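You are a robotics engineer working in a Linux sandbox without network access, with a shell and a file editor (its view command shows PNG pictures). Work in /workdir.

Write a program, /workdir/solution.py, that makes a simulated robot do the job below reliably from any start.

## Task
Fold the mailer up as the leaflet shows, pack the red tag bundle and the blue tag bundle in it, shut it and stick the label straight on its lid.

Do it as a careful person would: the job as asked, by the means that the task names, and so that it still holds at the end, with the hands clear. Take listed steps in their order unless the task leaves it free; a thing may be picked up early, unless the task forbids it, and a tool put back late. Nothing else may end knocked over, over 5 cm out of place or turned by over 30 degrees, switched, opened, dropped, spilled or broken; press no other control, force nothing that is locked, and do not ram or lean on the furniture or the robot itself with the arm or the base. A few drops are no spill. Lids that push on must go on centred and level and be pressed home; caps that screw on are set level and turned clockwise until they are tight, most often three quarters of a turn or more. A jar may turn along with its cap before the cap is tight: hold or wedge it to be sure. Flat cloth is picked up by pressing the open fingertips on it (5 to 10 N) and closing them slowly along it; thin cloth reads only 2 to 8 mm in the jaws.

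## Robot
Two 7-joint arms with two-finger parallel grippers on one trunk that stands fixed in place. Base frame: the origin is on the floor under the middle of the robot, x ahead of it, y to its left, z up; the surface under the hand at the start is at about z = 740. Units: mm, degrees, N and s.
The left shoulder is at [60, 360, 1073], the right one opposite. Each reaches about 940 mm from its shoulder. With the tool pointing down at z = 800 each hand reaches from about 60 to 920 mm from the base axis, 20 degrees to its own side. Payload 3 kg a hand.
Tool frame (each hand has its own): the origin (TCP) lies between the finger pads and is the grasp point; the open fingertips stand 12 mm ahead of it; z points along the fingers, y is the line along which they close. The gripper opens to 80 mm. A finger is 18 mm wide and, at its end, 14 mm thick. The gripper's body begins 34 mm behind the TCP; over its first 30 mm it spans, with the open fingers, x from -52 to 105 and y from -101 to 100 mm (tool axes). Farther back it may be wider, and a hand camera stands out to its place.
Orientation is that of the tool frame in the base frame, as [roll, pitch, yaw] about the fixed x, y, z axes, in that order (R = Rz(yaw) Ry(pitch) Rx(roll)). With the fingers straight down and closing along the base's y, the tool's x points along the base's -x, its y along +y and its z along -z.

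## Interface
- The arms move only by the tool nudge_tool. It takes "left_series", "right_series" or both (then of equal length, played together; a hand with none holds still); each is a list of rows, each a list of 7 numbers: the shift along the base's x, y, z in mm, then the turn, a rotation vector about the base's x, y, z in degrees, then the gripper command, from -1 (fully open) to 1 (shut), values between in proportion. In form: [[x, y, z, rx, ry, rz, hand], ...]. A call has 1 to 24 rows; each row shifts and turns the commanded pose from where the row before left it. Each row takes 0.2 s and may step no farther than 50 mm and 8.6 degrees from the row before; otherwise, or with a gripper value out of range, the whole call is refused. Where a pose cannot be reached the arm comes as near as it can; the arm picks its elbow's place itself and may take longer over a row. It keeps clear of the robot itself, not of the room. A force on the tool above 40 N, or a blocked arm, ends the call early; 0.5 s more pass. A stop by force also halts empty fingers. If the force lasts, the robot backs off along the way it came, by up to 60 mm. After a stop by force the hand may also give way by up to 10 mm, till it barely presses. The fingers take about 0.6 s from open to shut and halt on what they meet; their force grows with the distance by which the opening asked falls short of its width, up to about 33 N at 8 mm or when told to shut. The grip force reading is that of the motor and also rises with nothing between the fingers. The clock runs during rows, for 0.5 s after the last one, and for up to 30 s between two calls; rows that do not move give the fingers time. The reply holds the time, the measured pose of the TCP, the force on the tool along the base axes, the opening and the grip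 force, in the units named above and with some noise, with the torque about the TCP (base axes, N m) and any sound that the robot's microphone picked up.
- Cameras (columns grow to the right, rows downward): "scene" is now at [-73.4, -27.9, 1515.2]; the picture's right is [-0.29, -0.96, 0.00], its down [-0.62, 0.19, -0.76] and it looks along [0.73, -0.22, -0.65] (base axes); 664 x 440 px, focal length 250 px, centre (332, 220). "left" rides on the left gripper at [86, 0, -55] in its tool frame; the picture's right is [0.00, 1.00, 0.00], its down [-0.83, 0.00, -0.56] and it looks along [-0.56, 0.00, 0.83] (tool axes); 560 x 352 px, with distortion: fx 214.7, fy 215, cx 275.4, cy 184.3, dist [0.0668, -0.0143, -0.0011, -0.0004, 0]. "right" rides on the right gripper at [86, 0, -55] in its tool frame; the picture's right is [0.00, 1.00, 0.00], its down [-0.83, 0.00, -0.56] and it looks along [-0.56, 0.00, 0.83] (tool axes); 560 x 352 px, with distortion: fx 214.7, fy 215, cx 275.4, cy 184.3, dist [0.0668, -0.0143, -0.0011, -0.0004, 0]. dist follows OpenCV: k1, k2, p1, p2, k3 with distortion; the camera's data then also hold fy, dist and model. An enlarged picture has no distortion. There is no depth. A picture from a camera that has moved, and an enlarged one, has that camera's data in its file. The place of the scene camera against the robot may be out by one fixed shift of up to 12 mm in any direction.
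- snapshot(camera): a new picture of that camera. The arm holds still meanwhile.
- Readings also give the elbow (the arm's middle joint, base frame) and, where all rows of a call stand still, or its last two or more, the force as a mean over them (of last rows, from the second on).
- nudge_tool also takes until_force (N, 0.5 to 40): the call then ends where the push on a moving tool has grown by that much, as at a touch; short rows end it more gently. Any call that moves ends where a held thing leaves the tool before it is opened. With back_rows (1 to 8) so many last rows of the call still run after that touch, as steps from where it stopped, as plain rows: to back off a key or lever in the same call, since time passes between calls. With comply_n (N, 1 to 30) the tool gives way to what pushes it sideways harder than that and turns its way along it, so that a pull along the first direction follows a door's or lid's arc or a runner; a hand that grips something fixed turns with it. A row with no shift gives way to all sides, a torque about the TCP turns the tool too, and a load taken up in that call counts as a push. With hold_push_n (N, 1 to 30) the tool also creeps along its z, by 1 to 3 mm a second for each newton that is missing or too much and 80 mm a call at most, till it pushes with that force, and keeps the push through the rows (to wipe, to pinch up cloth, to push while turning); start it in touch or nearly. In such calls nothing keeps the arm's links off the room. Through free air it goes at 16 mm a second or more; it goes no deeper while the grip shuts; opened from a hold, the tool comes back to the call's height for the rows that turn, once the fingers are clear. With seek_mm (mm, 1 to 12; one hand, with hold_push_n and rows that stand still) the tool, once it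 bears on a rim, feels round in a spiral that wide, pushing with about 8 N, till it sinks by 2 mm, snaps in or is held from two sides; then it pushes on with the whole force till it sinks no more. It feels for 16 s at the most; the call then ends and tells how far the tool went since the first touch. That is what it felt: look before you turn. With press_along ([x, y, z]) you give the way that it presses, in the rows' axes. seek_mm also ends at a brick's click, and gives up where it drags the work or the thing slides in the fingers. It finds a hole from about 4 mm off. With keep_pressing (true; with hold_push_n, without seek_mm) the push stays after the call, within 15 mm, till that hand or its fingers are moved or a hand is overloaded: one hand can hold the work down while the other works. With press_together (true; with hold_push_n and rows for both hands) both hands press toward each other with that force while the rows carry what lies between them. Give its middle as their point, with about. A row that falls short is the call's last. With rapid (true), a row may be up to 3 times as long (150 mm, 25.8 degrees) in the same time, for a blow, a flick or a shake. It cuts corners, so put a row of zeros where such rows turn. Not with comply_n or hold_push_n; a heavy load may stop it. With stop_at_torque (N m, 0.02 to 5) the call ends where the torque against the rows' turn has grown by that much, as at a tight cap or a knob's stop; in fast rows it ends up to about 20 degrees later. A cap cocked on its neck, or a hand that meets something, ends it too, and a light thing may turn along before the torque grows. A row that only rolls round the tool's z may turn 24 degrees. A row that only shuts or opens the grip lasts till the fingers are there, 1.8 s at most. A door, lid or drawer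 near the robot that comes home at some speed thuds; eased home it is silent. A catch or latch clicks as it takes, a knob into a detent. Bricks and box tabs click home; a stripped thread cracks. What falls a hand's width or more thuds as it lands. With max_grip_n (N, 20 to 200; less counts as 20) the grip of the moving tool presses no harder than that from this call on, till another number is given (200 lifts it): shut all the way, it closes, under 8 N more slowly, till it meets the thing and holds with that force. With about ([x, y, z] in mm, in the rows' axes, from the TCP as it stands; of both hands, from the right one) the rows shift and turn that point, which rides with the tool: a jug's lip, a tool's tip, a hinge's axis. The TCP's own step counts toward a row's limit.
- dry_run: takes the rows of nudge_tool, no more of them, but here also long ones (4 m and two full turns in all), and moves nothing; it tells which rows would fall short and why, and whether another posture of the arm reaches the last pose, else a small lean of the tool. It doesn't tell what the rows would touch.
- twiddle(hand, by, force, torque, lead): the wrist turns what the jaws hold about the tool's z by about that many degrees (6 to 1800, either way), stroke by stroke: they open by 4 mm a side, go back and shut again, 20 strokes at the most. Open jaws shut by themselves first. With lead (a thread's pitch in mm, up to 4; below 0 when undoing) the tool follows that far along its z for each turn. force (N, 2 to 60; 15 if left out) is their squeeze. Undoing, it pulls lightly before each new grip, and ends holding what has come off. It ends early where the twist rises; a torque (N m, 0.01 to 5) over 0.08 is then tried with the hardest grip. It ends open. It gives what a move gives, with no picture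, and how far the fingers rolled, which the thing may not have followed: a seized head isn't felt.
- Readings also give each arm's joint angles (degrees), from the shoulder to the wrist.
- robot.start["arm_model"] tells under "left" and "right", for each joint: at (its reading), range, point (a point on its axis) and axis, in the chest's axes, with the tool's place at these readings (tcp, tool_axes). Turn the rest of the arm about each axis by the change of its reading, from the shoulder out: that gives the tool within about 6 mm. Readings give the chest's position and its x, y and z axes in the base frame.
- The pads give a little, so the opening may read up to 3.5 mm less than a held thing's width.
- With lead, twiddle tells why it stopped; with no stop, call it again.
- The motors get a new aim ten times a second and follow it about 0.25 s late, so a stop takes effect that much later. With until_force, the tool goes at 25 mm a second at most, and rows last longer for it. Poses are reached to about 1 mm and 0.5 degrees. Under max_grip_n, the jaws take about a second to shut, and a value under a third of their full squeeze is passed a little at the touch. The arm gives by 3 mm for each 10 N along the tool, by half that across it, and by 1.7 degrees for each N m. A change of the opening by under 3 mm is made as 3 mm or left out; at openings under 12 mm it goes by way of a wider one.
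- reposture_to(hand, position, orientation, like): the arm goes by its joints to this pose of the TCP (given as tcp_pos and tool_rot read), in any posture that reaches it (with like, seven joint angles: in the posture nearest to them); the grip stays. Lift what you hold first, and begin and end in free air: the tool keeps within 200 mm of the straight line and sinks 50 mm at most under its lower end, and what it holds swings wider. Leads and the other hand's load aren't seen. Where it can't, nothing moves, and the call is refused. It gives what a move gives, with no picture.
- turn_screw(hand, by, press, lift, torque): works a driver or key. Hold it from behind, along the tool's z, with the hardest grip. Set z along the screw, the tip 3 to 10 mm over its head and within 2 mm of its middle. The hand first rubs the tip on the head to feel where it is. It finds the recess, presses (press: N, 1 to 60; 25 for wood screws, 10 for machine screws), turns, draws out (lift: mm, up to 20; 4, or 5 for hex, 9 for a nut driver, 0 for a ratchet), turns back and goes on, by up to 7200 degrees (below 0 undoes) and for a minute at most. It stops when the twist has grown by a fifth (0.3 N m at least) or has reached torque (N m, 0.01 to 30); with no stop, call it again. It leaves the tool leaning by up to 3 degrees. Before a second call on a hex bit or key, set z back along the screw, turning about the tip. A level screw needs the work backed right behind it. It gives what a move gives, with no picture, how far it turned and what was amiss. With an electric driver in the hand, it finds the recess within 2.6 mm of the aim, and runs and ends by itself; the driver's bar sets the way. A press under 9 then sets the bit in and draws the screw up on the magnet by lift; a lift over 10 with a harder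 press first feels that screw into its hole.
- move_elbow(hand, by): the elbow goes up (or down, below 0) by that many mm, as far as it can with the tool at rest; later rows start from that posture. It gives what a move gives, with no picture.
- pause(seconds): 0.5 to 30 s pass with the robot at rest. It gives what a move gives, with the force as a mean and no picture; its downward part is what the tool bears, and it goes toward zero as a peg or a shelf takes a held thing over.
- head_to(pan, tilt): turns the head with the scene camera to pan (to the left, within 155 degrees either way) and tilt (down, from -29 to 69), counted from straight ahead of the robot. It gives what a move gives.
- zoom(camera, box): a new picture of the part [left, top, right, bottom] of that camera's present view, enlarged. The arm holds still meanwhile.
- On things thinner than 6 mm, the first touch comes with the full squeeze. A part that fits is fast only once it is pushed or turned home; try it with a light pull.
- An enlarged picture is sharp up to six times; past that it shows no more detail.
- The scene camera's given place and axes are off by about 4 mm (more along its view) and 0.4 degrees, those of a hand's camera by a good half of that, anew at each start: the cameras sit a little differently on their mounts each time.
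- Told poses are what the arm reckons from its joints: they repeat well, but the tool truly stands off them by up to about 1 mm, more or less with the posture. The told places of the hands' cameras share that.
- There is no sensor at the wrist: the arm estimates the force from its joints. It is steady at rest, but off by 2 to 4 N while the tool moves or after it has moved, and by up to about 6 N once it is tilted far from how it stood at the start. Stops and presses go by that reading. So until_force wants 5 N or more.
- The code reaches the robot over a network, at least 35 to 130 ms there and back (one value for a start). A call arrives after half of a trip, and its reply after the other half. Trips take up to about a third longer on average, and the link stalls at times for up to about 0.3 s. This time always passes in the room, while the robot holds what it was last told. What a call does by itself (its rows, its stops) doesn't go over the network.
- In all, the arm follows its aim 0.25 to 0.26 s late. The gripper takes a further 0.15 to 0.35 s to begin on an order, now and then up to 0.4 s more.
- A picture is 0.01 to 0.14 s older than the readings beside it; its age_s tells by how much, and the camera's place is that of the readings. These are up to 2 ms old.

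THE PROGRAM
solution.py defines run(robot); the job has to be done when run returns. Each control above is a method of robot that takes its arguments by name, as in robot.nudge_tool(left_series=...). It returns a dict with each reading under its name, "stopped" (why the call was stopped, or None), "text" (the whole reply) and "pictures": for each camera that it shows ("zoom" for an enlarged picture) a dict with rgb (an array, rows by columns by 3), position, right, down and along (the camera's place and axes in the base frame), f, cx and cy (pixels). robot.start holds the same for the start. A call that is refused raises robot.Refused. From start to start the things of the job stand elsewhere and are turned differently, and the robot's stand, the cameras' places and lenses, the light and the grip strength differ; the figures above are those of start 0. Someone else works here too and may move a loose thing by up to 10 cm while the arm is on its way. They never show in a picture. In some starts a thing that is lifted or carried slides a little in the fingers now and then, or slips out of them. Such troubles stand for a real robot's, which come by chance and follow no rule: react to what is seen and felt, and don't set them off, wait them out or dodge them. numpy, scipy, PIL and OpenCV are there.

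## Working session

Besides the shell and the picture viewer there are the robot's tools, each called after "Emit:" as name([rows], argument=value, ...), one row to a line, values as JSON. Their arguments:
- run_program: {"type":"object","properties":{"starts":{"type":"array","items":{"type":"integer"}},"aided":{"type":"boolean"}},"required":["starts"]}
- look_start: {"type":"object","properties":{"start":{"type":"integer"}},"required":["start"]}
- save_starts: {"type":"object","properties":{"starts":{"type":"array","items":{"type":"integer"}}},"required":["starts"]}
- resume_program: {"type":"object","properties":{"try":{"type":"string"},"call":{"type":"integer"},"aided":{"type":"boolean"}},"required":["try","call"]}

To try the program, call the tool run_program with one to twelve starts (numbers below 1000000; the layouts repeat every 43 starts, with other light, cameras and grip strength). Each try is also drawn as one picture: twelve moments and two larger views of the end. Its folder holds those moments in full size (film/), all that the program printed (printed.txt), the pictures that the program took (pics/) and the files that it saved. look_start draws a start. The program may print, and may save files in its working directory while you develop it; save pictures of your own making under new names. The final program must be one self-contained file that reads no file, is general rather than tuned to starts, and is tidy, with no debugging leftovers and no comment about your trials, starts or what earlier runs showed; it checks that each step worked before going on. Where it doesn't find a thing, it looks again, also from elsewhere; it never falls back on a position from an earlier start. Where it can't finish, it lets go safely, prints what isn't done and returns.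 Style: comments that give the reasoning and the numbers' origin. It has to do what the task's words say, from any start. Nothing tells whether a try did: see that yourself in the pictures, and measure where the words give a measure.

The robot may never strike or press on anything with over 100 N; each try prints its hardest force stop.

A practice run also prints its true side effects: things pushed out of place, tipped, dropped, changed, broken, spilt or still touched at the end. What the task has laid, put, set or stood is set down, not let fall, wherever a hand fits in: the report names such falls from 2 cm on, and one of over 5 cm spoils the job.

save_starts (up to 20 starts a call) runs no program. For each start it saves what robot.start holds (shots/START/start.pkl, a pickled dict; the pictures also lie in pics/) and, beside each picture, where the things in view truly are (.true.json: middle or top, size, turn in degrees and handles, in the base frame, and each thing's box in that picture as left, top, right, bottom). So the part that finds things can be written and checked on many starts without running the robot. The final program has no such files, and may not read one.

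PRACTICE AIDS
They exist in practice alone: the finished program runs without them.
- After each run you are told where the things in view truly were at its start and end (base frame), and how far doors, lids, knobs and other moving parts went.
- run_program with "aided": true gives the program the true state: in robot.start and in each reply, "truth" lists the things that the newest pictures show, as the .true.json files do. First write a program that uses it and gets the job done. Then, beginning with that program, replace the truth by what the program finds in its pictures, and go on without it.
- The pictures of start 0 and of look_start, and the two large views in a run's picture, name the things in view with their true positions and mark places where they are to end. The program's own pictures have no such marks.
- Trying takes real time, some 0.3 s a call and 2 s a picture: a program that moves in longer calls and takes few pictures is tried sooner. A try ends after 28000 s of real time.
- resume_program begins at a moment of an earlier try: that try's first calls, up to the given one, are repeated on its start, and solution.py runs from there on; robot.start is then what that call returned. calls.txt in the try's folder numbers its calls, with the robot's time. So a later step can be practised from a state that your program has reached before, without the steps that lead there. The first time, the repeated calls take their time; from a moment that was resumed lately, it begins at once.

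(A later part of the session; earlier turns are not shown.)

View /workdir/dev/last_230.png

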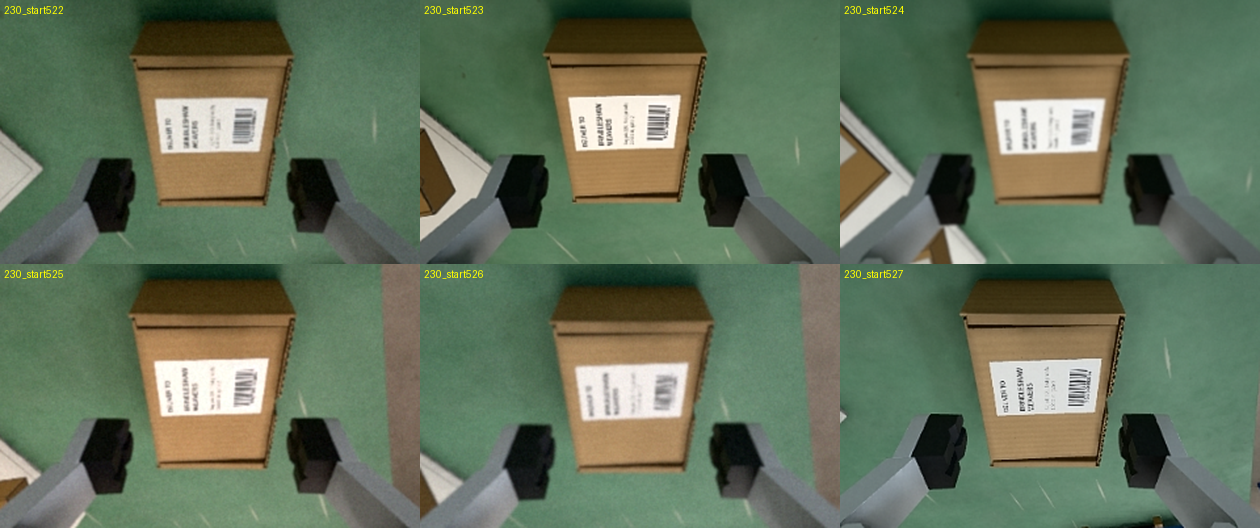

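View /workdir/runs/230_start527/film.png

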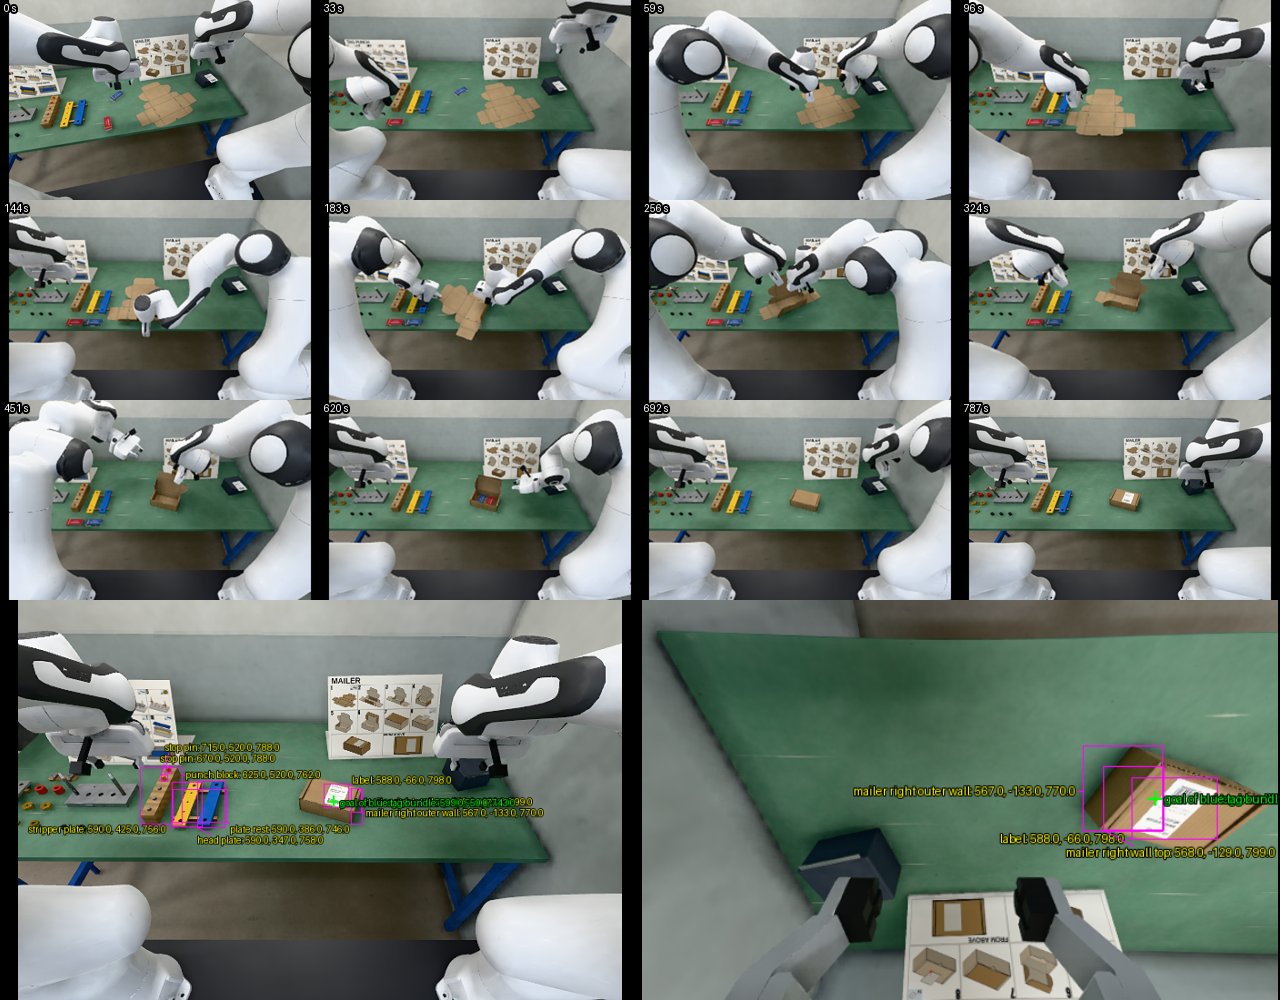

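Emit:
run_program(starts=[528,529,530,531,532,533,534,535])

```text
start 528: the program ran to its end; ended at 579 s after 298 calls; force stops 1, the hardest at 40 N; side effects: none; picture: runs/231_start528/film.png
truly, at the start (base frame, mm): mailer middle [640.0, -126.0, 741.0], turned -131.0 degrees; red tag bundle middle [571.0, 217.0, 748.0], turned 125.0 degrees; mailer inside top [643.0, -129.0, 743.0], turned -131.0 degrees; blue tag bundle middle [614.0, 116.0, 748.0], turned 2.0 degrees; label middle [730.0, -439.0, 815.0], turned -91.0 degrees; mailer right inner wall middle [523.0, -263.0, 741.0], turned to 0.0 degrees (shut 90.0, open 0.0); mailer right wall top middle [543.0, -239.0, 741.0], turned to 0.0 degrees (shut 90.0, open 0.0); mailer right back ear middle [631.0, -261.0, 741.0], turned to 0.0 degrees (shut 90.0, open 0.0); mailer right outer wall middle [564.0, -215.0, 741.0], turned to -0.0 degrees (shut 90.0, open 0.0); mailer right lid wing middle [701.0, -307.0, 741.0], turned to 0.0 degrees (shut 90.0, open 0.0); mailer right front ear middle [508.0, -156.0, 741.0], turned to -0.0 degrees (shut 90.0, open 0.0); label feeder middle [771.0, -440.0, 777.0], turned -91.0 degrees; mailer back wall middle [703.0, -180.0, 741.0], turned to -0.0 degrees (shut 90.0, open 0.0); mailer left front ear middle [649.0, 9.0, 741.0], turned to -0.0 degrees (shut 90.0, open 0.0); mailer lid middle [764.0, -233.0, 741.0], turned to -0.0 degrees (shut 90.0, open 0.0); mailer front wall middle [578.0, -73.0, 741.0], turned to 0.0 degrees (shut 90.0, open 0.0)
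truly, at the end (base frame, mm): mailer middle [601.0, -60.0, 741.0], turned -107.0 degrees; red tag bundle middle [535.0, 320.0, 765.0], turned 96.0 degrees; mailer inside top [605.0, -61.0, 743.0], turned -107.0 degrees; blue tag bundle middle [535.0, 364.0, 748.0], turned -89.0 degrees; label middle [730.0, -439.0, 815.0], turned -91.0 degrees; head plate middle [690.0, 447.0, 758.0], turned 0.0 degrees; plate rest middle [690.0, 486.0, 746.0], turned -90.0 degrees; stripper plate middle [690.0, 525.0, 756.0], turned 0.0 degrees; hole punch middle [635.0, 620.0, 770.0], turned -90.0 degrees; hole punch middle [680.0, 620.0, 770.0], turned -90.0 degrees; mailer left wall top middle [626.0, 21.0, 799.0], turned to 89.0 degrees (shut 90.0, open 0.0); mailer left lid wing middle [669.0, 0.0, 855.0], turned to 89.4 degrees (shut 90.0, open 0.0); mailer left outer wall middle [627.0, 25.0, 770.0], turned to 89.5 degrees (shut 90.0, open 0.0); hole punch middle [725.0, 620.0, 770.0], turned -90.0 degrees; mailer left inner wall middle [625.0, 18.0, 771.0], turned to 90.3 degrees (shut 90.0, open 0.0); punch block middle [725.0, 620.0, 762.0], turned -90.0 degrees
truly, parts that move: mailer right inner wall turns from 90 (shut) to 0 (open) degrees: 0 at the start, -1.2 to 108.1 on the way, 90.6 at the end; mailer right wall top turns from 90 (shut) to 0 (open) degrees: 0 at the start, -1.5 to 91.3 on the way, 88.6 at the end; mailer right back ear turns from 90 (shut) to 0 (open) degrees: 0 at the start, -6.9 to 128.5 on the way, 89.5 at the end; mailer right outer wall turns from 90 (shut) to 0 (open) degrees: -0 at the start, -4.1 to 90.4 on the way, 89.5 at the end; mailer right lid wing turns from 90 (shut) to 0 (open) degrees: 0 at the start, -1.2 to 157.1 on the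 way, 87.5 at the end; mailer right front ear turns from 90 (shut) to 0 (open) degrees: -0 at the start, -61.8 to 140.1 on the way, 89.5 at the end; mailer back wall turns from 90 (shut) to 0 (open) degrees: -0 at the start, -0 to 91 on the way, 90.8 at the end; mailer left front ear turns from 90 (shut) to 0 (open) degrees: -0 at the start, -61.8 to 153.1 on the way, 89.5 at the end
Stopped: the red bundle could not be gripped. Not done: packing the bundles, shutting the lid, the label.

start 529: the program ran to its end; ended at 730 s after 342 calls; force stops 0; side effects: none; picture: runs/231_start529/film.png
truly, at the start (base frame, mm): mailer middle [601.0, -265.0, 741.0], turned -90.0 degrees; red tag bundle middle [561.0, 92.0, 748.0], turned 62.0 degrees; mailer inside top [605.0, -265.0, 743.0], turned -90.0 degrees; blue tag bundle middle [674.0, 244.0, 748.0], turned -38.0 degrees; label middle [753.0, -452.0, 815.0], turned -121.0 degrees; mailer right front ear middle [520.0, -373.0, 741.0], turned to -0.0 degrees (shut 90.0, open 0.0); mailer front wall middle [519.0, -265.0, 741.0], turned to 0.0 degrees (shut 90.0, open 0.0); mailer right outer wall middle [601.0, -382.0, 741.0], turned to -0.0 degrees (shut 90.0, open 0.0); mailer right wall top middle [601.0, -414.0, 741.0], turned to 0.0 degrees (shut 90.0, open 0.0); mailer right inner wall middle [600.0, -445.0, 741.0], turned to 0.0 degrees (shut 90.0, open 0.0); mailer right back ear middle [682.0, -374.0, 741.0], turned to 0.0 degrees (shut 90.0, open 0.0); mailer back wall middle [684.0, -266.0, 741.0], turned to -0.0 degrees (shut 90.0, open 0.0); mailer left front ear middle [521.0, -156.0, 741.0], turned to -0.0 degrees (shut 90.0, open 0.0); mailer left outer wall middle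 [602.0, -148.0, 741.0], turned to -0.0 degrees (shut 90.0, open 0.0); mailer right lid wing middle [765.0, -364.0, 741.0], turned to 0.0 degrees (shut 90.0, open 0.0); mailer left wall top middle [602.0, -116.0, 741.0], turned to 0.0 degrees (shut 90.0, open 0.0)
truly, at the end (base frame, mm): mailer middle [603.0, -58.0, 741.0], turned -112.0 degrees; red tag bundle middle [595.0, -89.0, 751.0], turned 158.0 degrees; mailer inside top [607.0, -60.0, 743.0], turned -112.0 degrees; blue tag bundle middle [619.0, -33.0, 751.0], turned -23.0 degrees; label middle [596.0, -79.0, 799.0], turned -112.0 degrees; hole punch middle [635.0, 520.0, 770.0], turned -90.0 degrees; hole punch middle [680.0, 520.0, 770.0], turned -90.0 degrees; mailer right wall top middle [572.0, -137.0, 799.0], turned to 89.7 degrees (shut 90.0, open 0.0); stripper plate middle [690.0, 425.0, 756.0], turned 0.0 degrees; hole punch middle [725.0, 520.0, 770.0], turned -90.0 degrees; mailer right outer wall middle [571.0, -141.0, 770.0], turned to 89.5 degrees (shut 90.0, open 0.0); mailer right front ear middle [544.0, -126.0, 769.0], turned to 89.5 degrees (shut 90.0, open 0.0); mailer right lid wing middle [576.0, -130.0, 775.0], turned to 88.9 degrees (shut 90.0, open 0.0); mailer right inner wall middle [574.0, -134.0, 771.0], turned to 89.6 degrees (shut 90.0, open 0.0); mailer right back ear middle [600.0, -148.0, 768.0], turned to 89.5 degrees (shut 90.0, open 0.0); plate rest middle [690.0, 386.0, 746.0], turned -90.0 degrees
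truly, parts that move: mailer right front ear turns from 90 (shut) to 0 (open) degrees: -0 at the start, -68.9 to 142.1 on the way, 89.5 at the end; mailer front wall turns from 90 (shut) to 0 (open) degrees: 0 at the start, 0 to 160.1 on the way, 89.4 at the end; mailer right outer wall turns from 90 (shut) to 0 (open) degrees: -0 at the start, -5.3 to 90.4 on the way, 89.5 at the end; mailer right wall top turns from 90 (shut) to 0 (open) degrees: 0 at the start, -2.3 to 93.7 on the way, 89.7 at the end; mailer right inner wall turns from 90 (shut) to 0 (open) degrees: 0 at the start, -1.8 to 102.6 on the way, 89.6 at the end; mailer right back ear turns from 90 (shut) to 0 (open) degrees: 0 at the start, -7.9 to 130 on the way, 89.5 at the end; mailer back wall turns from 90 (shut) to 0 (open) degrees: -0 at the start, -0 to 91.3 on the way, 91 at the end; mailer left front ear turns from 90 (shut) to 0 (open) degrees: -0 at the start, -68.9 to 152 on the way, 89.5 at the end

start 530: the program ran to its end; ended at 887 s after 413 calls; force stops 0; side effects: none; picture: runs/231_start530/film.png
truly, at the start (base frame, mm): mailer middle [596.0, -138.0, 741.0], turned 43.0 degrees; red tag bundle middle [702.0, 124.0, 748.0], turned 107.0 degrees; mailer inside top [594.0, -135.0, 743.0], turned 43.0 degrees; blue tag bundle middle [470.0, 174.0, 748.0], turned -55.0 degrees; label middle [474.0, -522.0, 815.0], turned -96.0 degrees; mailer right lid wing middle [558.0, 49.0, 741.0], turned to 0.0 degrees (shut 90.0, open 0.0); mailer tuck flap middle [434.0, 40.0, 741.0], turned to -0.0 degrees (shut 90.0, open 0.0); mailer lid middle [486.0, -17.0, 741.0], turned to -0.0 degrees (shut 90.0, open 0.0); mailer right back ear middle [622.0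, -5.0, 741.0], turned to 0.0 degrees (shut 90.0, open 0.0); mailer back wall middle [541.0, -77.0, 741.0], turned to -0.0 degrees (shut 90.0, open 0.0); mailer left lid wing middle [413.0, -83.0, 741.0], turned to 0.0 degrees (shut 90.0, open 0.0); label feeder middle [514.0, -527.0, 777.0], turned -96.0 degrees; mailer right outer wall middle [683.0, -59.0, 741.0], turned to -0.0 degrees (shut 90.0, open 0.0); mailer right wall top middle [706.0, -37.0, 741.0], turned to 0.0 degrees (shut 90.0, open 0.0); mailer right inner wall middle [729.0, -16.0, 741.0], turned to 0.0 degrees (shut 90.0, open 0.0); mailer left inner wall middle [464.0, -259.0, 741.0], turned to 0.0 degrees (shut 90.0, open 0.0)
truly, at the end (base frame, mm): mailer middle [602.0, -39.0, 741.0], turned -103.0 degrees; red tag bundle middle [601.0, -70.0, 751.0], turned 165.0 degrees; mailer inside top [606.0, -40.0, 743.0], turned -103.0 degrees; blue tag bundle middle [615.0, -9.0, 751.0], turned -12.0 degrees; label middle [597.0, -55.0, 798.0], turned -104.0 degrees; hole punch middle [535.0, 570.0, 770.0], turned -90.0 degrees; hole punch middle [580.0, 570.0, 770.0], turned -90.0 degrees; stripper plate middle [590.0, 475.0, 756.0], turned 0.0 degrees; label feeder middle [514.0, -527.0, 777.0], turned -96.0 degrees; head plate middle [590.0, 397.0, 758.0], turned 0.0 degrees; hole punch middle [625.0, 570.0, 770.0], turned -90.0 degrees; plate rest middle [590.0, 436.0, 746.0], turned -90.0 degrees; punch block middle [625.0, 570.0, 762.0], turned -90.0 degrees; stop pin middle [670.0, 570.0, 788.0], turned -90.0 degrees; stop pin middle [715.0, 570.0, 788.0], turned -90.0 degrees; mailer right wall top middle [582.0, -121.0, 799.0], turned to 90.1 degrees (shut 90.0, open 0.0)
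truly, parts that move: mailer right lid wing turns from 90 (shut) to 0 (open) degrees: 0 at the start, -1.3 to 153.3 on the way, 88.9 at the end; mailer tuck flap turns from 90 (shut) to 0 (open) degrees: -0 at the start, -15.8 to 111.4 on the way, 88 at the end; mailer lid turns from 90 (shut) to 0 (open) degrees: -0 at the start, -46 to 91.5 on the way, 91.5 at the end; mailer right back ear turns from 90 (shut) to 0 (open) degrees: 0 at the start, -7 to 129.5 on the way, 89.5 at the end; mailer back wall turns from 90 (shut) to 0 (open) degrees: -0 at the start, -0 to 91.3 on the way, 91 at the end; mailer left lid wing turns from 90 (shut) to 0 (open) degrees: 0 at the start, 0 to 155.8 on the way, 88.9 at the end; mailer right outer wall turns from 90 (shut) to 0 (open) degrees: -0 at the start, -4.5 to 90.4 on the way, 89.5 at the end; mailer right wall top turns from 90 (shut) to 0 (open) degrees: 0 at the start, -1.1 to 98.8 on the way, 90.1 at the end

start 531: the program ran to its end; ended at 792 s after 368 calls; force stops 5, the hardest at 40 N; side effects: none; picture: runs/231_start531/film.png
truly, at the start (base frame, mm): mailer middle [495.0, -106.0, 741.0], turned -112.0 degrees; red tag bundle middle [471.0, 216.0, 748.0], turned -68.0 degrees; mailer inside top [499.0, -107.0, 743.0], turned -112.0 degrees; blue tag bundle middle [621.0, 164.0, 748.0], turned -43.0 degrees; label middle [668.0, -434.0, 815.0], turned -115.0 degrees; mailer right back ear middle [531.0, -236.0, 741.0], turned to 0.0 degrees (shut 90.0, open 0.0); mailer right outer wall middle [452.0, -214.0, 741.0], turned to -0.0 degrees (shut 90.0, open 0.0); mailer right wall top middle [440.0, -244.0, 741.0], turned to 0.0 degrees (shut 90.0, open 0.0); mailer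 right inner wall middle [429.0, -273.0, 741.0], turned to 0.0 degrees (shut 90.0, open 0.0); mailer right lid wing middle [612.0, -257.0, 741.0], turned to 0.0 degrees (shut 90.0, open 0.0); mailer back wall middle [572.0, -136.0, 741.0], turned to -0.0 degrees (shut 90.0, open 0.0); mailer right front ear middle [380.0, -177.0, 741.0], turned to -0.0 degrees (shut 90.0, open 0.0); mailer lid middle [647.0, -166.0, 741.0], turned to -0.0 degrees (shut 90.0, open 0.0); mailer front wall middle [419.0, -75.0, 741.0], turned to 0.0 degrees (shut 90.0, open 0.0); mailer tuck flap middle [719.0, -194.0, 741.0], turned to -0.0 degrees (shut 90.0, open 0.0); mailer left inner wall middle [562.0, 62.0, 741.0], turned to 0.0 degrees (shut 90.0, open 0.0)
truly, at the end (base frame, mm): mailer middle [530.0, -33.0, 741.0], turned -102.0 degrees; red tag bundle middle [527.0, -66.0, 751.0], turned -12.0 degrees; mailer inside top [534.0, -34.0, 743.0], turned -102.0 degrees; blue tag bundle middle [539.0, -13.0, 751.0], turned -12.0 degrees; label middle [524.0, -52.0, 798.0], turned -102.0 degrees; head plate middle [540.0, 447.0, 758.0], turned 0.0 degrees; stripper plate middle [540.0, 525.0, 756.0], turned 0.0 degrees; plate rest middle [540.0, 486.0, 746.0], turned -90.0 degrees; stop pin middle [620.0, 620.0, 788.0], turned -90.0 degrees; punch block middle [575.0, 620.0, 762.0], turned -90.0 degrees; stop pin middle [665.0, 620.0, 788.0], turned -90.0 degrees; mailer right wall top middle [512.0, -117.0, 799.0], turned to 87.3 degrees (shut 90.0, open 0.0); label feeder middle [705.0, -451.0, 777.0], turned -115.0 degrees; mailer right outer wall middle [511.0, -120.0, 770.0], turned to 89.5 degrees (shut 90.0, open 0.0); mailer right back ear middle [541.0, -123.0, 768.0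], turned to 89.5 degrees (shut 90.0, open 0.0); mailer right lid wing middle [515.0, -109.0, 775.0], turned to 88.9 degrees (shut 90.0, open 0.0)
truly, parts that move: mailer right back ear turns from 90 (shut) to 0 (open) degrees: 0 at the start, -8.4 to 131.5 on the way, 89.5 at the end; mailer right outer wall turns from 90 (shut) to 0 (open) degrees: -0 at the start, -6.4 to 90.4 on the way, 89.5 at the end; mailer right wall top turns from 90 (shut) to 0 (open) degrees: 0 at the start, -3 to 97.7 on the way, 87.3 at the end; mailer right inner wall turns from 90 (shut) to 0 (open) degrees: 0 at the start, -2.5 to 112 on the way, 92 at the end; mailer right lid wing turns from 90 (shut) to 0 (open) degrees: 0 at the start, -1.4 to 155.9 on the way, 88.9 at the end; mailer back wall turns from 90 (shut) to 0 (open) degrees: -0 at the start, -0 to 91.3 on the way, 91 at the end; mailer right front ear turns from 90 (shut) to 0 (open) degrees: -0 at the start, -68 to 149.5 on the way, 89.5 at the end; mailer lid turns from 90 (shut) to 0 (open) degrees: -0 at the start, -46.8 to 91.5 on the way, 91.5 at the end

start 532: the program ran to its end; ended at 53 s after 25 calls; force stops 0; side effects: none; picture: runs/231_start532/film.png
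truly, at the start (base frame, mm): mailer middle [454.0, -128.0, 741.0], turned -113.0 degrees; red tag bundle middle [639.0, 157.0, 748.0], turned -139.0 degrees; mailer inside top [458.0, -129.0, 743.0], turned -113.0 degrees; blue tag bundle middle [460.0, 121.0, 748.0], turned -161.0 degrees; label middle [579.0, -456.0, 815.0], turned -55.0 degrees; mailer left inner wall middle [524.0, 38.0, 741.0], turned to 0.0 degrees (shut 90.0, open 0.0); mailer left wall top middle [512.0, 9.0, 741.0], turned to 0.0 degrees (shut 90.0, open 0.0); mailer left outer wall middle [500.0, -20.0, 741.0], turned to -0.0 degrees (shut 90.0, open 0.0); mailer left front ear middle [422.0, 4.0, 741.0], turned to -0.0 degrees (shut 90.0, open 0.0); label feeder middle [612.0, -432.0, 777.0], turned -55.0 degrees; mailer left back ear middle [571.0, -59.0, 741.0], turned to 0.0 degrees (shut 90.0, open 0.0); mailer right lid wing middle [567.0, -282.0, 741.0], turned to 0.0 degrees (shut 90.0, open 0.0); mailer front wall middle [378.0, -96.0, 741.0], turned to 0.0 degrees (shut 90.0, open 0.0); mailer right back ear middle [486.0, -259.0, 741.0], turned to 0.0 degrees (shut 90.0, open 0.0); mailer right inner wall middle [384.0, -294.0, 741.0], turned to 0.0 degrees (shut 90.0, open 0.0); mailer right wall top middle [396.0, -265.0, 741.0], turned to 0.0 degrees (shut 90.0, open 0.0)
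truly, at the end (base frame, mm): mailer middle [454.0, -128.0, 741.0], turned -113.0 degrees; red tag bundle middle [704.0, 420.0, 748.0], turned 0.0 degrees; mailer inside top [458.0, -129.0, 743.0], turned -113.0 degrees; blue tag bundle middle [460.0, 121.0, 748.0], turned -161.0 degrees; label middle [579.0, -456.0, 815.0], turned -55.0 degrees; mailer left inner wall middle [524.0, 38.0, 741.0], turned to 0.0 degrees (shut 90.0, open 0.0); mailer left wall top middle [512.0, 9.0, 741.0], turned to 0.0 degrees (shut 90.0, open 0.0); mailer left front ear middle [422.0, 4.0, 741.0], turned to -0.0 degrees (shut 90.0, open 0.0); mailer left outer wall middle [500.0, -20.0, 741.0], turned to -0.0 degrees (shut 90.0, open 0.0); mailer left back ear middle [571.0, -59.0, 741.0], turned to 0.0 degrees (shut 90.0, open 0.0); mailer front wall middle [378.0, -96.0, 741.0], turned to 0.0 degrees (shut 90.0, open 0.0); head plate middle [540.0, 397.0, 758.0], turned 0.0 degrees; mailer left lid wing middle [643.0, -102.0, 741.0], turned to 0.0 degrees (shut 90.0, open 0.0); mailer back wall middle [530.0, -160.0, 741.0], turned to -0.0 degrees (shut 90.0, open 0.0); plate rest middle [540.0, 436.0, 746.0], turned -90.0 degrees; mailer right front ear middle [337.0, -196.0, 741.0], turned to -0.0 degrees (shut 90.0, open 0.0)
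truly, parts that move: mailer left inner wall turns from 90 (shut) to 0 (open) degrees: 0 at the start, 0 to 0 on the way, 0 at the end; mailer left wall top turns from 90 (shut) to 0 (open) degrees: 0 at the start, 0 to 0 on the way, 0 at the end; mailer left outer wall turns from 90 (shut) to 0 (open) degrees: -0 at the start, -0 to -0 on the way, -0 at the end; mailer left front ear turns from 90 (shut) to 0 (open) degrees: -0 at the start, -0 to -0 on the way, -0 at the end; mailer left back ear turns from 90 (shut) to 0 (open) degrees: 0 at the start, 0 to 0 on the way, 0 at the end; mailer right lid wing turns from 90 (shut) to 0 (open) degrees: 0 at the start, 0 to 0 on the way, 0 at the end; mailer front wall turns from 90 (shut) to 0 (open) degrees: 0 at the start, 0 to 0 on the way, 0 at the end; mailer right back ear turns from 90 (shut) to 0 (open) degrees: 0 at the start, 0 to 0 on the way, 0 at the end
Stopped: the left hand stopped: out of reach. Not done: making room, the front wall, the back wall, the right wall, the left wall, the lid's wings, the tuck flap, packing the bundles, shutting the lid, the label.

start 533: the program ran to its end; ended at 736 s after 343 calls; force stops 0; side effects: none; picture: runs/231_start533/film.png
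truly, at the start (base frame, mm): mailer middle [592.0, -167.0, 741.0], turned -101.0 degrees; red tag bundle middle [693.0, 151.0, 748.0], turned 84.0 degrees; mailer inside top [596.0, -168.0, 743.0], turned -101.0 degrees; blue tag bundle middle [815.0, -2.0, 748.0], turned 145.0 degrees; label middle [795.0, -522.0, 815.0], turned -74.0 degrees; mailer right inner wall middle [558.0, -344.0, 741.0], turned to 0.0 degrees (shut 90.0, open 0.0); mailer right front ear middle [492.0, -258.0, 741.0], turned to -0.0 degrees (shut 90.0, open 0.0); hole punch middle [635.0, 520.0, 770.0], turned -90.0 degrees; mailer right wall top middle [564.0, -313.0, 741.0], turned to 0.0 degrees (shut 90.0, open 0.0); mailer right outer wall middle [570.0, -282.0, 741.0], turned to -0.0 degrees (shut 90.0, open 0.0); hole punch middle [680.0, 520.0, 770.0], turned -90.0 degrees; mailer right back ear middle [651.0, -289.0, 741.0], turned to 0.0 degrees (shut 90.0, open 0.0); mailer front wall middle [512.0, -151.0, 741.0], turned to 0.0 degrees (shut 90.0, open 0.0); hole punch middle [725.0, 520.0, 770.0], turned -90.0 degrees; punch block middle [725.0, 520.0, 762.0], turned -90.0 degrees; stripper plate middle [690.0, 425.0, 756.0], turned 0.0 degrees
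truly, at the end (base frame, mm): mailer middle [589.0, -53.0, 741.0], turned -110.0 degrees; red tag bundle middle [583.0, -82.0, 751.0], turned 160.0 degrees; mailer inside top [593.0, -54.0, 743.0], turned -110.0 degrees; blue tag bundle middle [603.0, -25.0, 751.0], turned 161.0 degrees; label middle [582.0, -69.0, 798.0], turned -110.0 degrees; hole punch middle [635.0, 520.0, 770.0], turned -90.0 degrees; hole punch middle [680.0, 520.0, 770.0], turned -90.0 degrees; mailer right wall top middle [559.0, -133.0, 799.0], turned to 89.1 degrees (shut 90.0, open 0.0); stripper plate middle [690.0, 425.0, 756.0], turned 0.0 degrees; hole punch middle [725.0, 520.0, 770.0], turned -90.0 degrees; mailer right outer wall middle [558.0, -136.0, 770.0], turned to 89.5 degrees (shut 90.0, open 0.0); mailer right lid wing middle [563.0, -126.0, 775.0], turned to 88.9 degrees (shut 90.0, open 0.0); mailer right front ear middle [531.0, -122.0, 769.0], turned to 89.5 degrees (shut 90.0, open 0.0); mailer right inner wall middle [561.0, -129.0, 771.0], turned to 90.2 degrees (shut 90.0, open 0.0); mailer right back ear middle [587.0, -143.0, 768.0], turned to 89.5 degrees (shut 90.0, open 0.0); plate rest middle [690.0, 386.0, 746.0], turned -90.0 degrees
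truly, parts that move: mailer right inner wall turns from 90 (shut) to 0 (open) degrees: 0 at the start, -2.6 to 99.8 on the way, 90.2 at the end; mailer right front ear turns from 90 (shut) to 0 (open) degrees: -0 at the start, -72.7 to 150.4 on the way, 89.5 at the end; mailer right wall top turns from 90 (shut) to 0 (open) degrees: 0 at the start, -3.1 to 98.9 on the way, 89.1 at the end; mailer right outer wall turns from 90 (shut) to 0 (open) degrees: -0 at the start, -6.7 to 90.4 on the way, 89.5 at the end; mailer right back ear turns from 90 (shut) to 0 (open) degrees: 0 at the start, -6 to 133.4 on the way, 89.5 at the end; mailer front wall turns from 90 (shut) to 0 (open) degrees: 0 at the start, 0 to 161.2 on the way, 89.3 at the end; mailer back wall turns from 90 (shut) to 0 (open) degrees: -0 at the start, -0 to 91.3 on the way, 91 at the end; mailer right lid wing turns from 90 (shut) to 0 (open) degrees: 0 at the start, -1.4 to 171.6 on the way, 88.9 at the end

start 534: the program ran to its end; ended at 723 s after 352 calls; force stops 2, the hardest at 40 N; side effects: none; picture: runs/231_start534/film.png
truly, at the start (base frame, mm): mailer middle [502.0, -82.0, 741.0], turned -65.0 degrees; red tag bundle middle [694.0, 129.0, 748.0], turned -178.0 degrees; mailer inside top [505.0, -80.0, 743.0], turned -65.0 degrees; blue tag bundle middle [525.0, 309.0, 748.0], turned -39.0 degrees; label middle [539.0, -425.0, 815.0], turned -73.0 degrees; mailer left lid wing middle [610.0, 75.0, 741.0], turned to 0.0 degrees (shut 90.0, open 0.0); mailer left back ear middle [530.0, 50.0, 741.0], turned to 0.0 degrees (shut 90.0, open 0.0); mailer tuck flap middle [721.0, 18.0, 741.0], turned to -0.0 degrees (shut 90.0, open 0.0); mailer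 lid middle [650.0, -14.0, 741.0], turned to -0.0 degrees (shut 90.0, open 0.0); mailer right inner wall middle [577.0, -246.0, 741.0], turned to 0.0 degrees (shut 90.0, open 0.0); mailer right wall top middle [564.0, -217.0, 741.0], turned to 0.0 degrees (shut 90.0, open 0.0); label feeder middle [577.0, -413.0, 777.0], turned -73.0 degrees; mailer back wall middle [577.0, -48.0, 741.0], turned to -0.0 degrees (shut 90.0, open 0.0); mailer left inner wall middle [427.0, 82.0, 741.0], turned to 0.0 degrees (shut 90.0, open 0.0); mailer left wall top middle [440.0, 53.0, 741.0], turned to 0.0 degrees (shut 90.0, open 0.0); mailer right outer wall middle [551.0, -188.0, 741.0], turned to -0.0 degrees (shut 90.0, open 0.0)
truly, at the end (base frame, mm): mailer middle [575.0, -58.0, 741.0], turned -109.0 degrees; red tag bundle middle [570.0, -89.0, 751.0], turned 160.0 degrees; mailer inside top [579.0, -60.0, 743.0], turned -109.0 degrees; blue tag bundle middle [590.0, -32.0, 751.0], turned -19.0 degrees; label middle [568.0, -80.0, 799.0], turned -109.0 degrees; label feeder middle [577.0, -413.0, 777.0], turned -73.0 degrees; head plate middle [590.0, 497.0, 758.0], turned 0.0 degrees; plate rest middle [590.0, 536.0, 746.0], turned -90.0 degrees; stripper plate middle [590.0, 575.0, 756.0], turned 0.0 degrees; mailer right wall top middle [546.0, -139.0, 799.0], turned to 89.5 degrees (shut 90.0, open 0.0); mailer right outer wall middle [545.0, -142.0, 770.0], turned to 89.5 degrees (shut 90.0, open 0.0); mailer right lid wing middle [550.0, -132.0, 775.0], turned to 88.9 degrees (shut 90.0, open 0.0); mailer right back ear middle [575.0, -149.0, 768.0], turned to 89.5 degrees (shut 90.0, open 0.0); mailer right inner wall middle [548.0, -135.0, 771.0], turned to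 89.7 degrees (shut 90.0, open 0.0); mailer right front ear middle [518.0, -129.0, 769.0], turned to 89.5 degrees (shut 90.0, open 0.0); punch block middle [625.0, 670.0, 762.0], turned -90.0 degrees
truly, parts that move: mailer left lid wing turns from 90 (shut) to 0 (open) degrees: 0 at the start, -1.5 to 159.6 on the way, 89.5 at the end; mailer left back ear turns from 90 (shut) to 0 (open) degrees: 0 at the start, -1.2 to 135.6 on the way, 89.5 at the end; mailer tuck flap turns from 90 (shut) to 0 (open) degrees: -0 at the start, -15.4 to 121.2 on the way, 88 at the end; mailer lid turns from 90 (shut) to 0 (open) degrees: -0 at the start, -46 to 91.5 on the way, 91.5 at the end; mailer right inner wall turns from 90 (shut) to 0 (open) degrees: 0 at the start, -1.1 to 103.3 on the way, 89.7 at the end; mailer right wall top turns from 90 (shut) to 0 (open) degrees: 0 at the start, -1.4 to 94.1 on the way, 89.5 at the end; mailer back wall turns from 90 (shut) to 0 (open) degrees: -0 at the start, -0 to 91.3 on the way, 91 at the end; mailer left inner wall turns from 90 (shut) to 0 (open) degrees: 0 at the start, -1.4 to 110.5 on the way, 88.9 at the end

start 535: the program ran to its end; ended at 48 s after 24 calls; force stops 0; side effects: none; picture: runs/231_start535/film.png
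truly, at the start (base frame, mm): mailer middle [513.0, -108.0, 741.0], turned -99.0 degrees; red tag bundle middle [701.0, 250.0, 748.0], turned -53.0 degrees; mailer inside top [517.0, -108.0, 743.0], turned -99.0 degrees; blue tag bundle middle [696.0, 105.0, 748.0], turned 29.0 degrees; label middle [675.0, -418.0, 815.0], turned -94.0 degrees; label feeder middle [716.0, -420.0, 777.0], turned -94.0 degrees; mailer right back ear middle [576.0, -228.0, 741.0], turned to 0.0 degrees (shut 90.0, open 0.0); mailer right inner wall middle [484.0, -285.0, 741.0], turned to 0.0 degrees (shut 90.0, open 0.0); mailer right lid wing middle [659.0, -230.0, 741.0], turned to 0.0 degrees (shut 90.0, open 0.0); mailer left inner wall middle [542.0, 70.0, 741.0], turned to 0.0 degrees (shut 90.0, open 0.0); mailer right wall top middle [489.0, -254.0, 741.0], turned to 0.0 degrees (shut 90.0, open 0.0); mailer right outer wall middle [494.0, -223.0, 741.0], turned to -0.0 degrees (shut 90.0, open 0.0); mailer left wall top middle [537.0, 39.0, 741.0], turned to 0.0 degrees (shut 90.0, open 0.0); mailer left outer wall middle [532.0, 8.0, 741.0], turned to -0.0 degrees (shut 90.0, open 0.0); mailer left front ear middle [450.0, 13.0, 741.0], turned to -0.0 degrees (shut 90.0, open 0.0); mailer left back ear middle [610.0, -13.0, 741.0], turned to 0.0 degrees (shut 90.0, open 0.0)
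truly, at the end (base frame, mm): mailer middle [513.0, -108.0, 741.0], turned -99.0 degrees; red tag bundle middle [437.0, 490.0, 748.0], turned -90.0 degrees; mailer inside top [517.0, -108.0, 743.0], turned -99.0 degrees; blue tag bundle middle [696.0, 105.0, 748.0], turned 29.0 degrees; label middle [675.0, -418.0, 815.0], turned -94.0 degrees; mailer left lid wing middle [691.0, -37.0, 741.0], turned to 0.0 degrees (shut 90.0, open 0.0); mailer left back ear middle [610.0, -13.0, 741.0], turned to 0.0 degrees (shut 90.0, open 0.0); mailer left inner wall middle [542.0, 70.0, 741.0], turned to 0.0 degrees (shut 90.0, open 0.0); mailer left wall top middle [537.0, 39.0, 741.0], turned to 0.0 degrees (shut 90.0, open 0.0); mailer left outer wall middle [532.0, 8.0, 741.0], turned to -0.0 degrees (shut 90.0, open 0.0); mailer lid middle [674.0, -134.0, 741.0], turned to -0.0 degrees (shut 90.0, open 0.0); mailer back wall middle [594.0, -121.0, 741.0], turned to -0.0 degrees (shut 90.0, open 0.0); mailer tuck flap middle [750.0, -146.0, 741.0], turned to -0.0 degrees (shut 90.0, open 0.0); mailer left front ear middle [450.0, 13.0, 741.0], turned to -0.0 degrees (shut 90.0, open 0.0); mailer leaflet middle [933.0, -155.0, 873.0], turned -87.0 degrees; mailer front wall middle [432.0, -94.0, 741.0], turned to 0.0 degrees (shut 90.0, open 0.0)
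truly, parts that move: mailer right back ear turns from 90 (shut) to 0 (open) degrees: 0 at the start, 0 to 0 on the way, 0 at the end; mailer right inner wall turns from 90 (shut) to 0 (open) degrees: 0 at the start, 0 to 0 on the way, 0 at the end; mailer right lid wing turns from 90 (shut) to 0 (open) degrees: 0 at the start, 0 to 0 on the way, 0 at the end; mailer left inner wall turns from 90 (shut) to 0 (open) degrees: 0 at the start, 0 to 0 on the way, 0 at the end; mailer right wall top turns from 90 (shut) to 0 (open) degrees: 0 at the start, 0 to 0 on the way, 0 at the end; mailer right outer wall turns from 90 (shut) to 0 (open) degrees: -0 at the start, -0 to -0 on the way, -0 at the end; mailer left wall top turns from 90 (shut) to 0 (open) degrees: 0 at the start, 0 to 0 on the way, 0 at the end; mailer left outer wall turns from 90 (shut) to 0 (open) degrees: -0 at the start, -0 to -0 on the way, -0 at the end
Stopped: the left hand stopped: out of reach. Not done: making room, the front wall, the back wall, the right wall, the left wall, the lid's wings, the tuck flap, packing the bundles, shutting the lid, the label.
```

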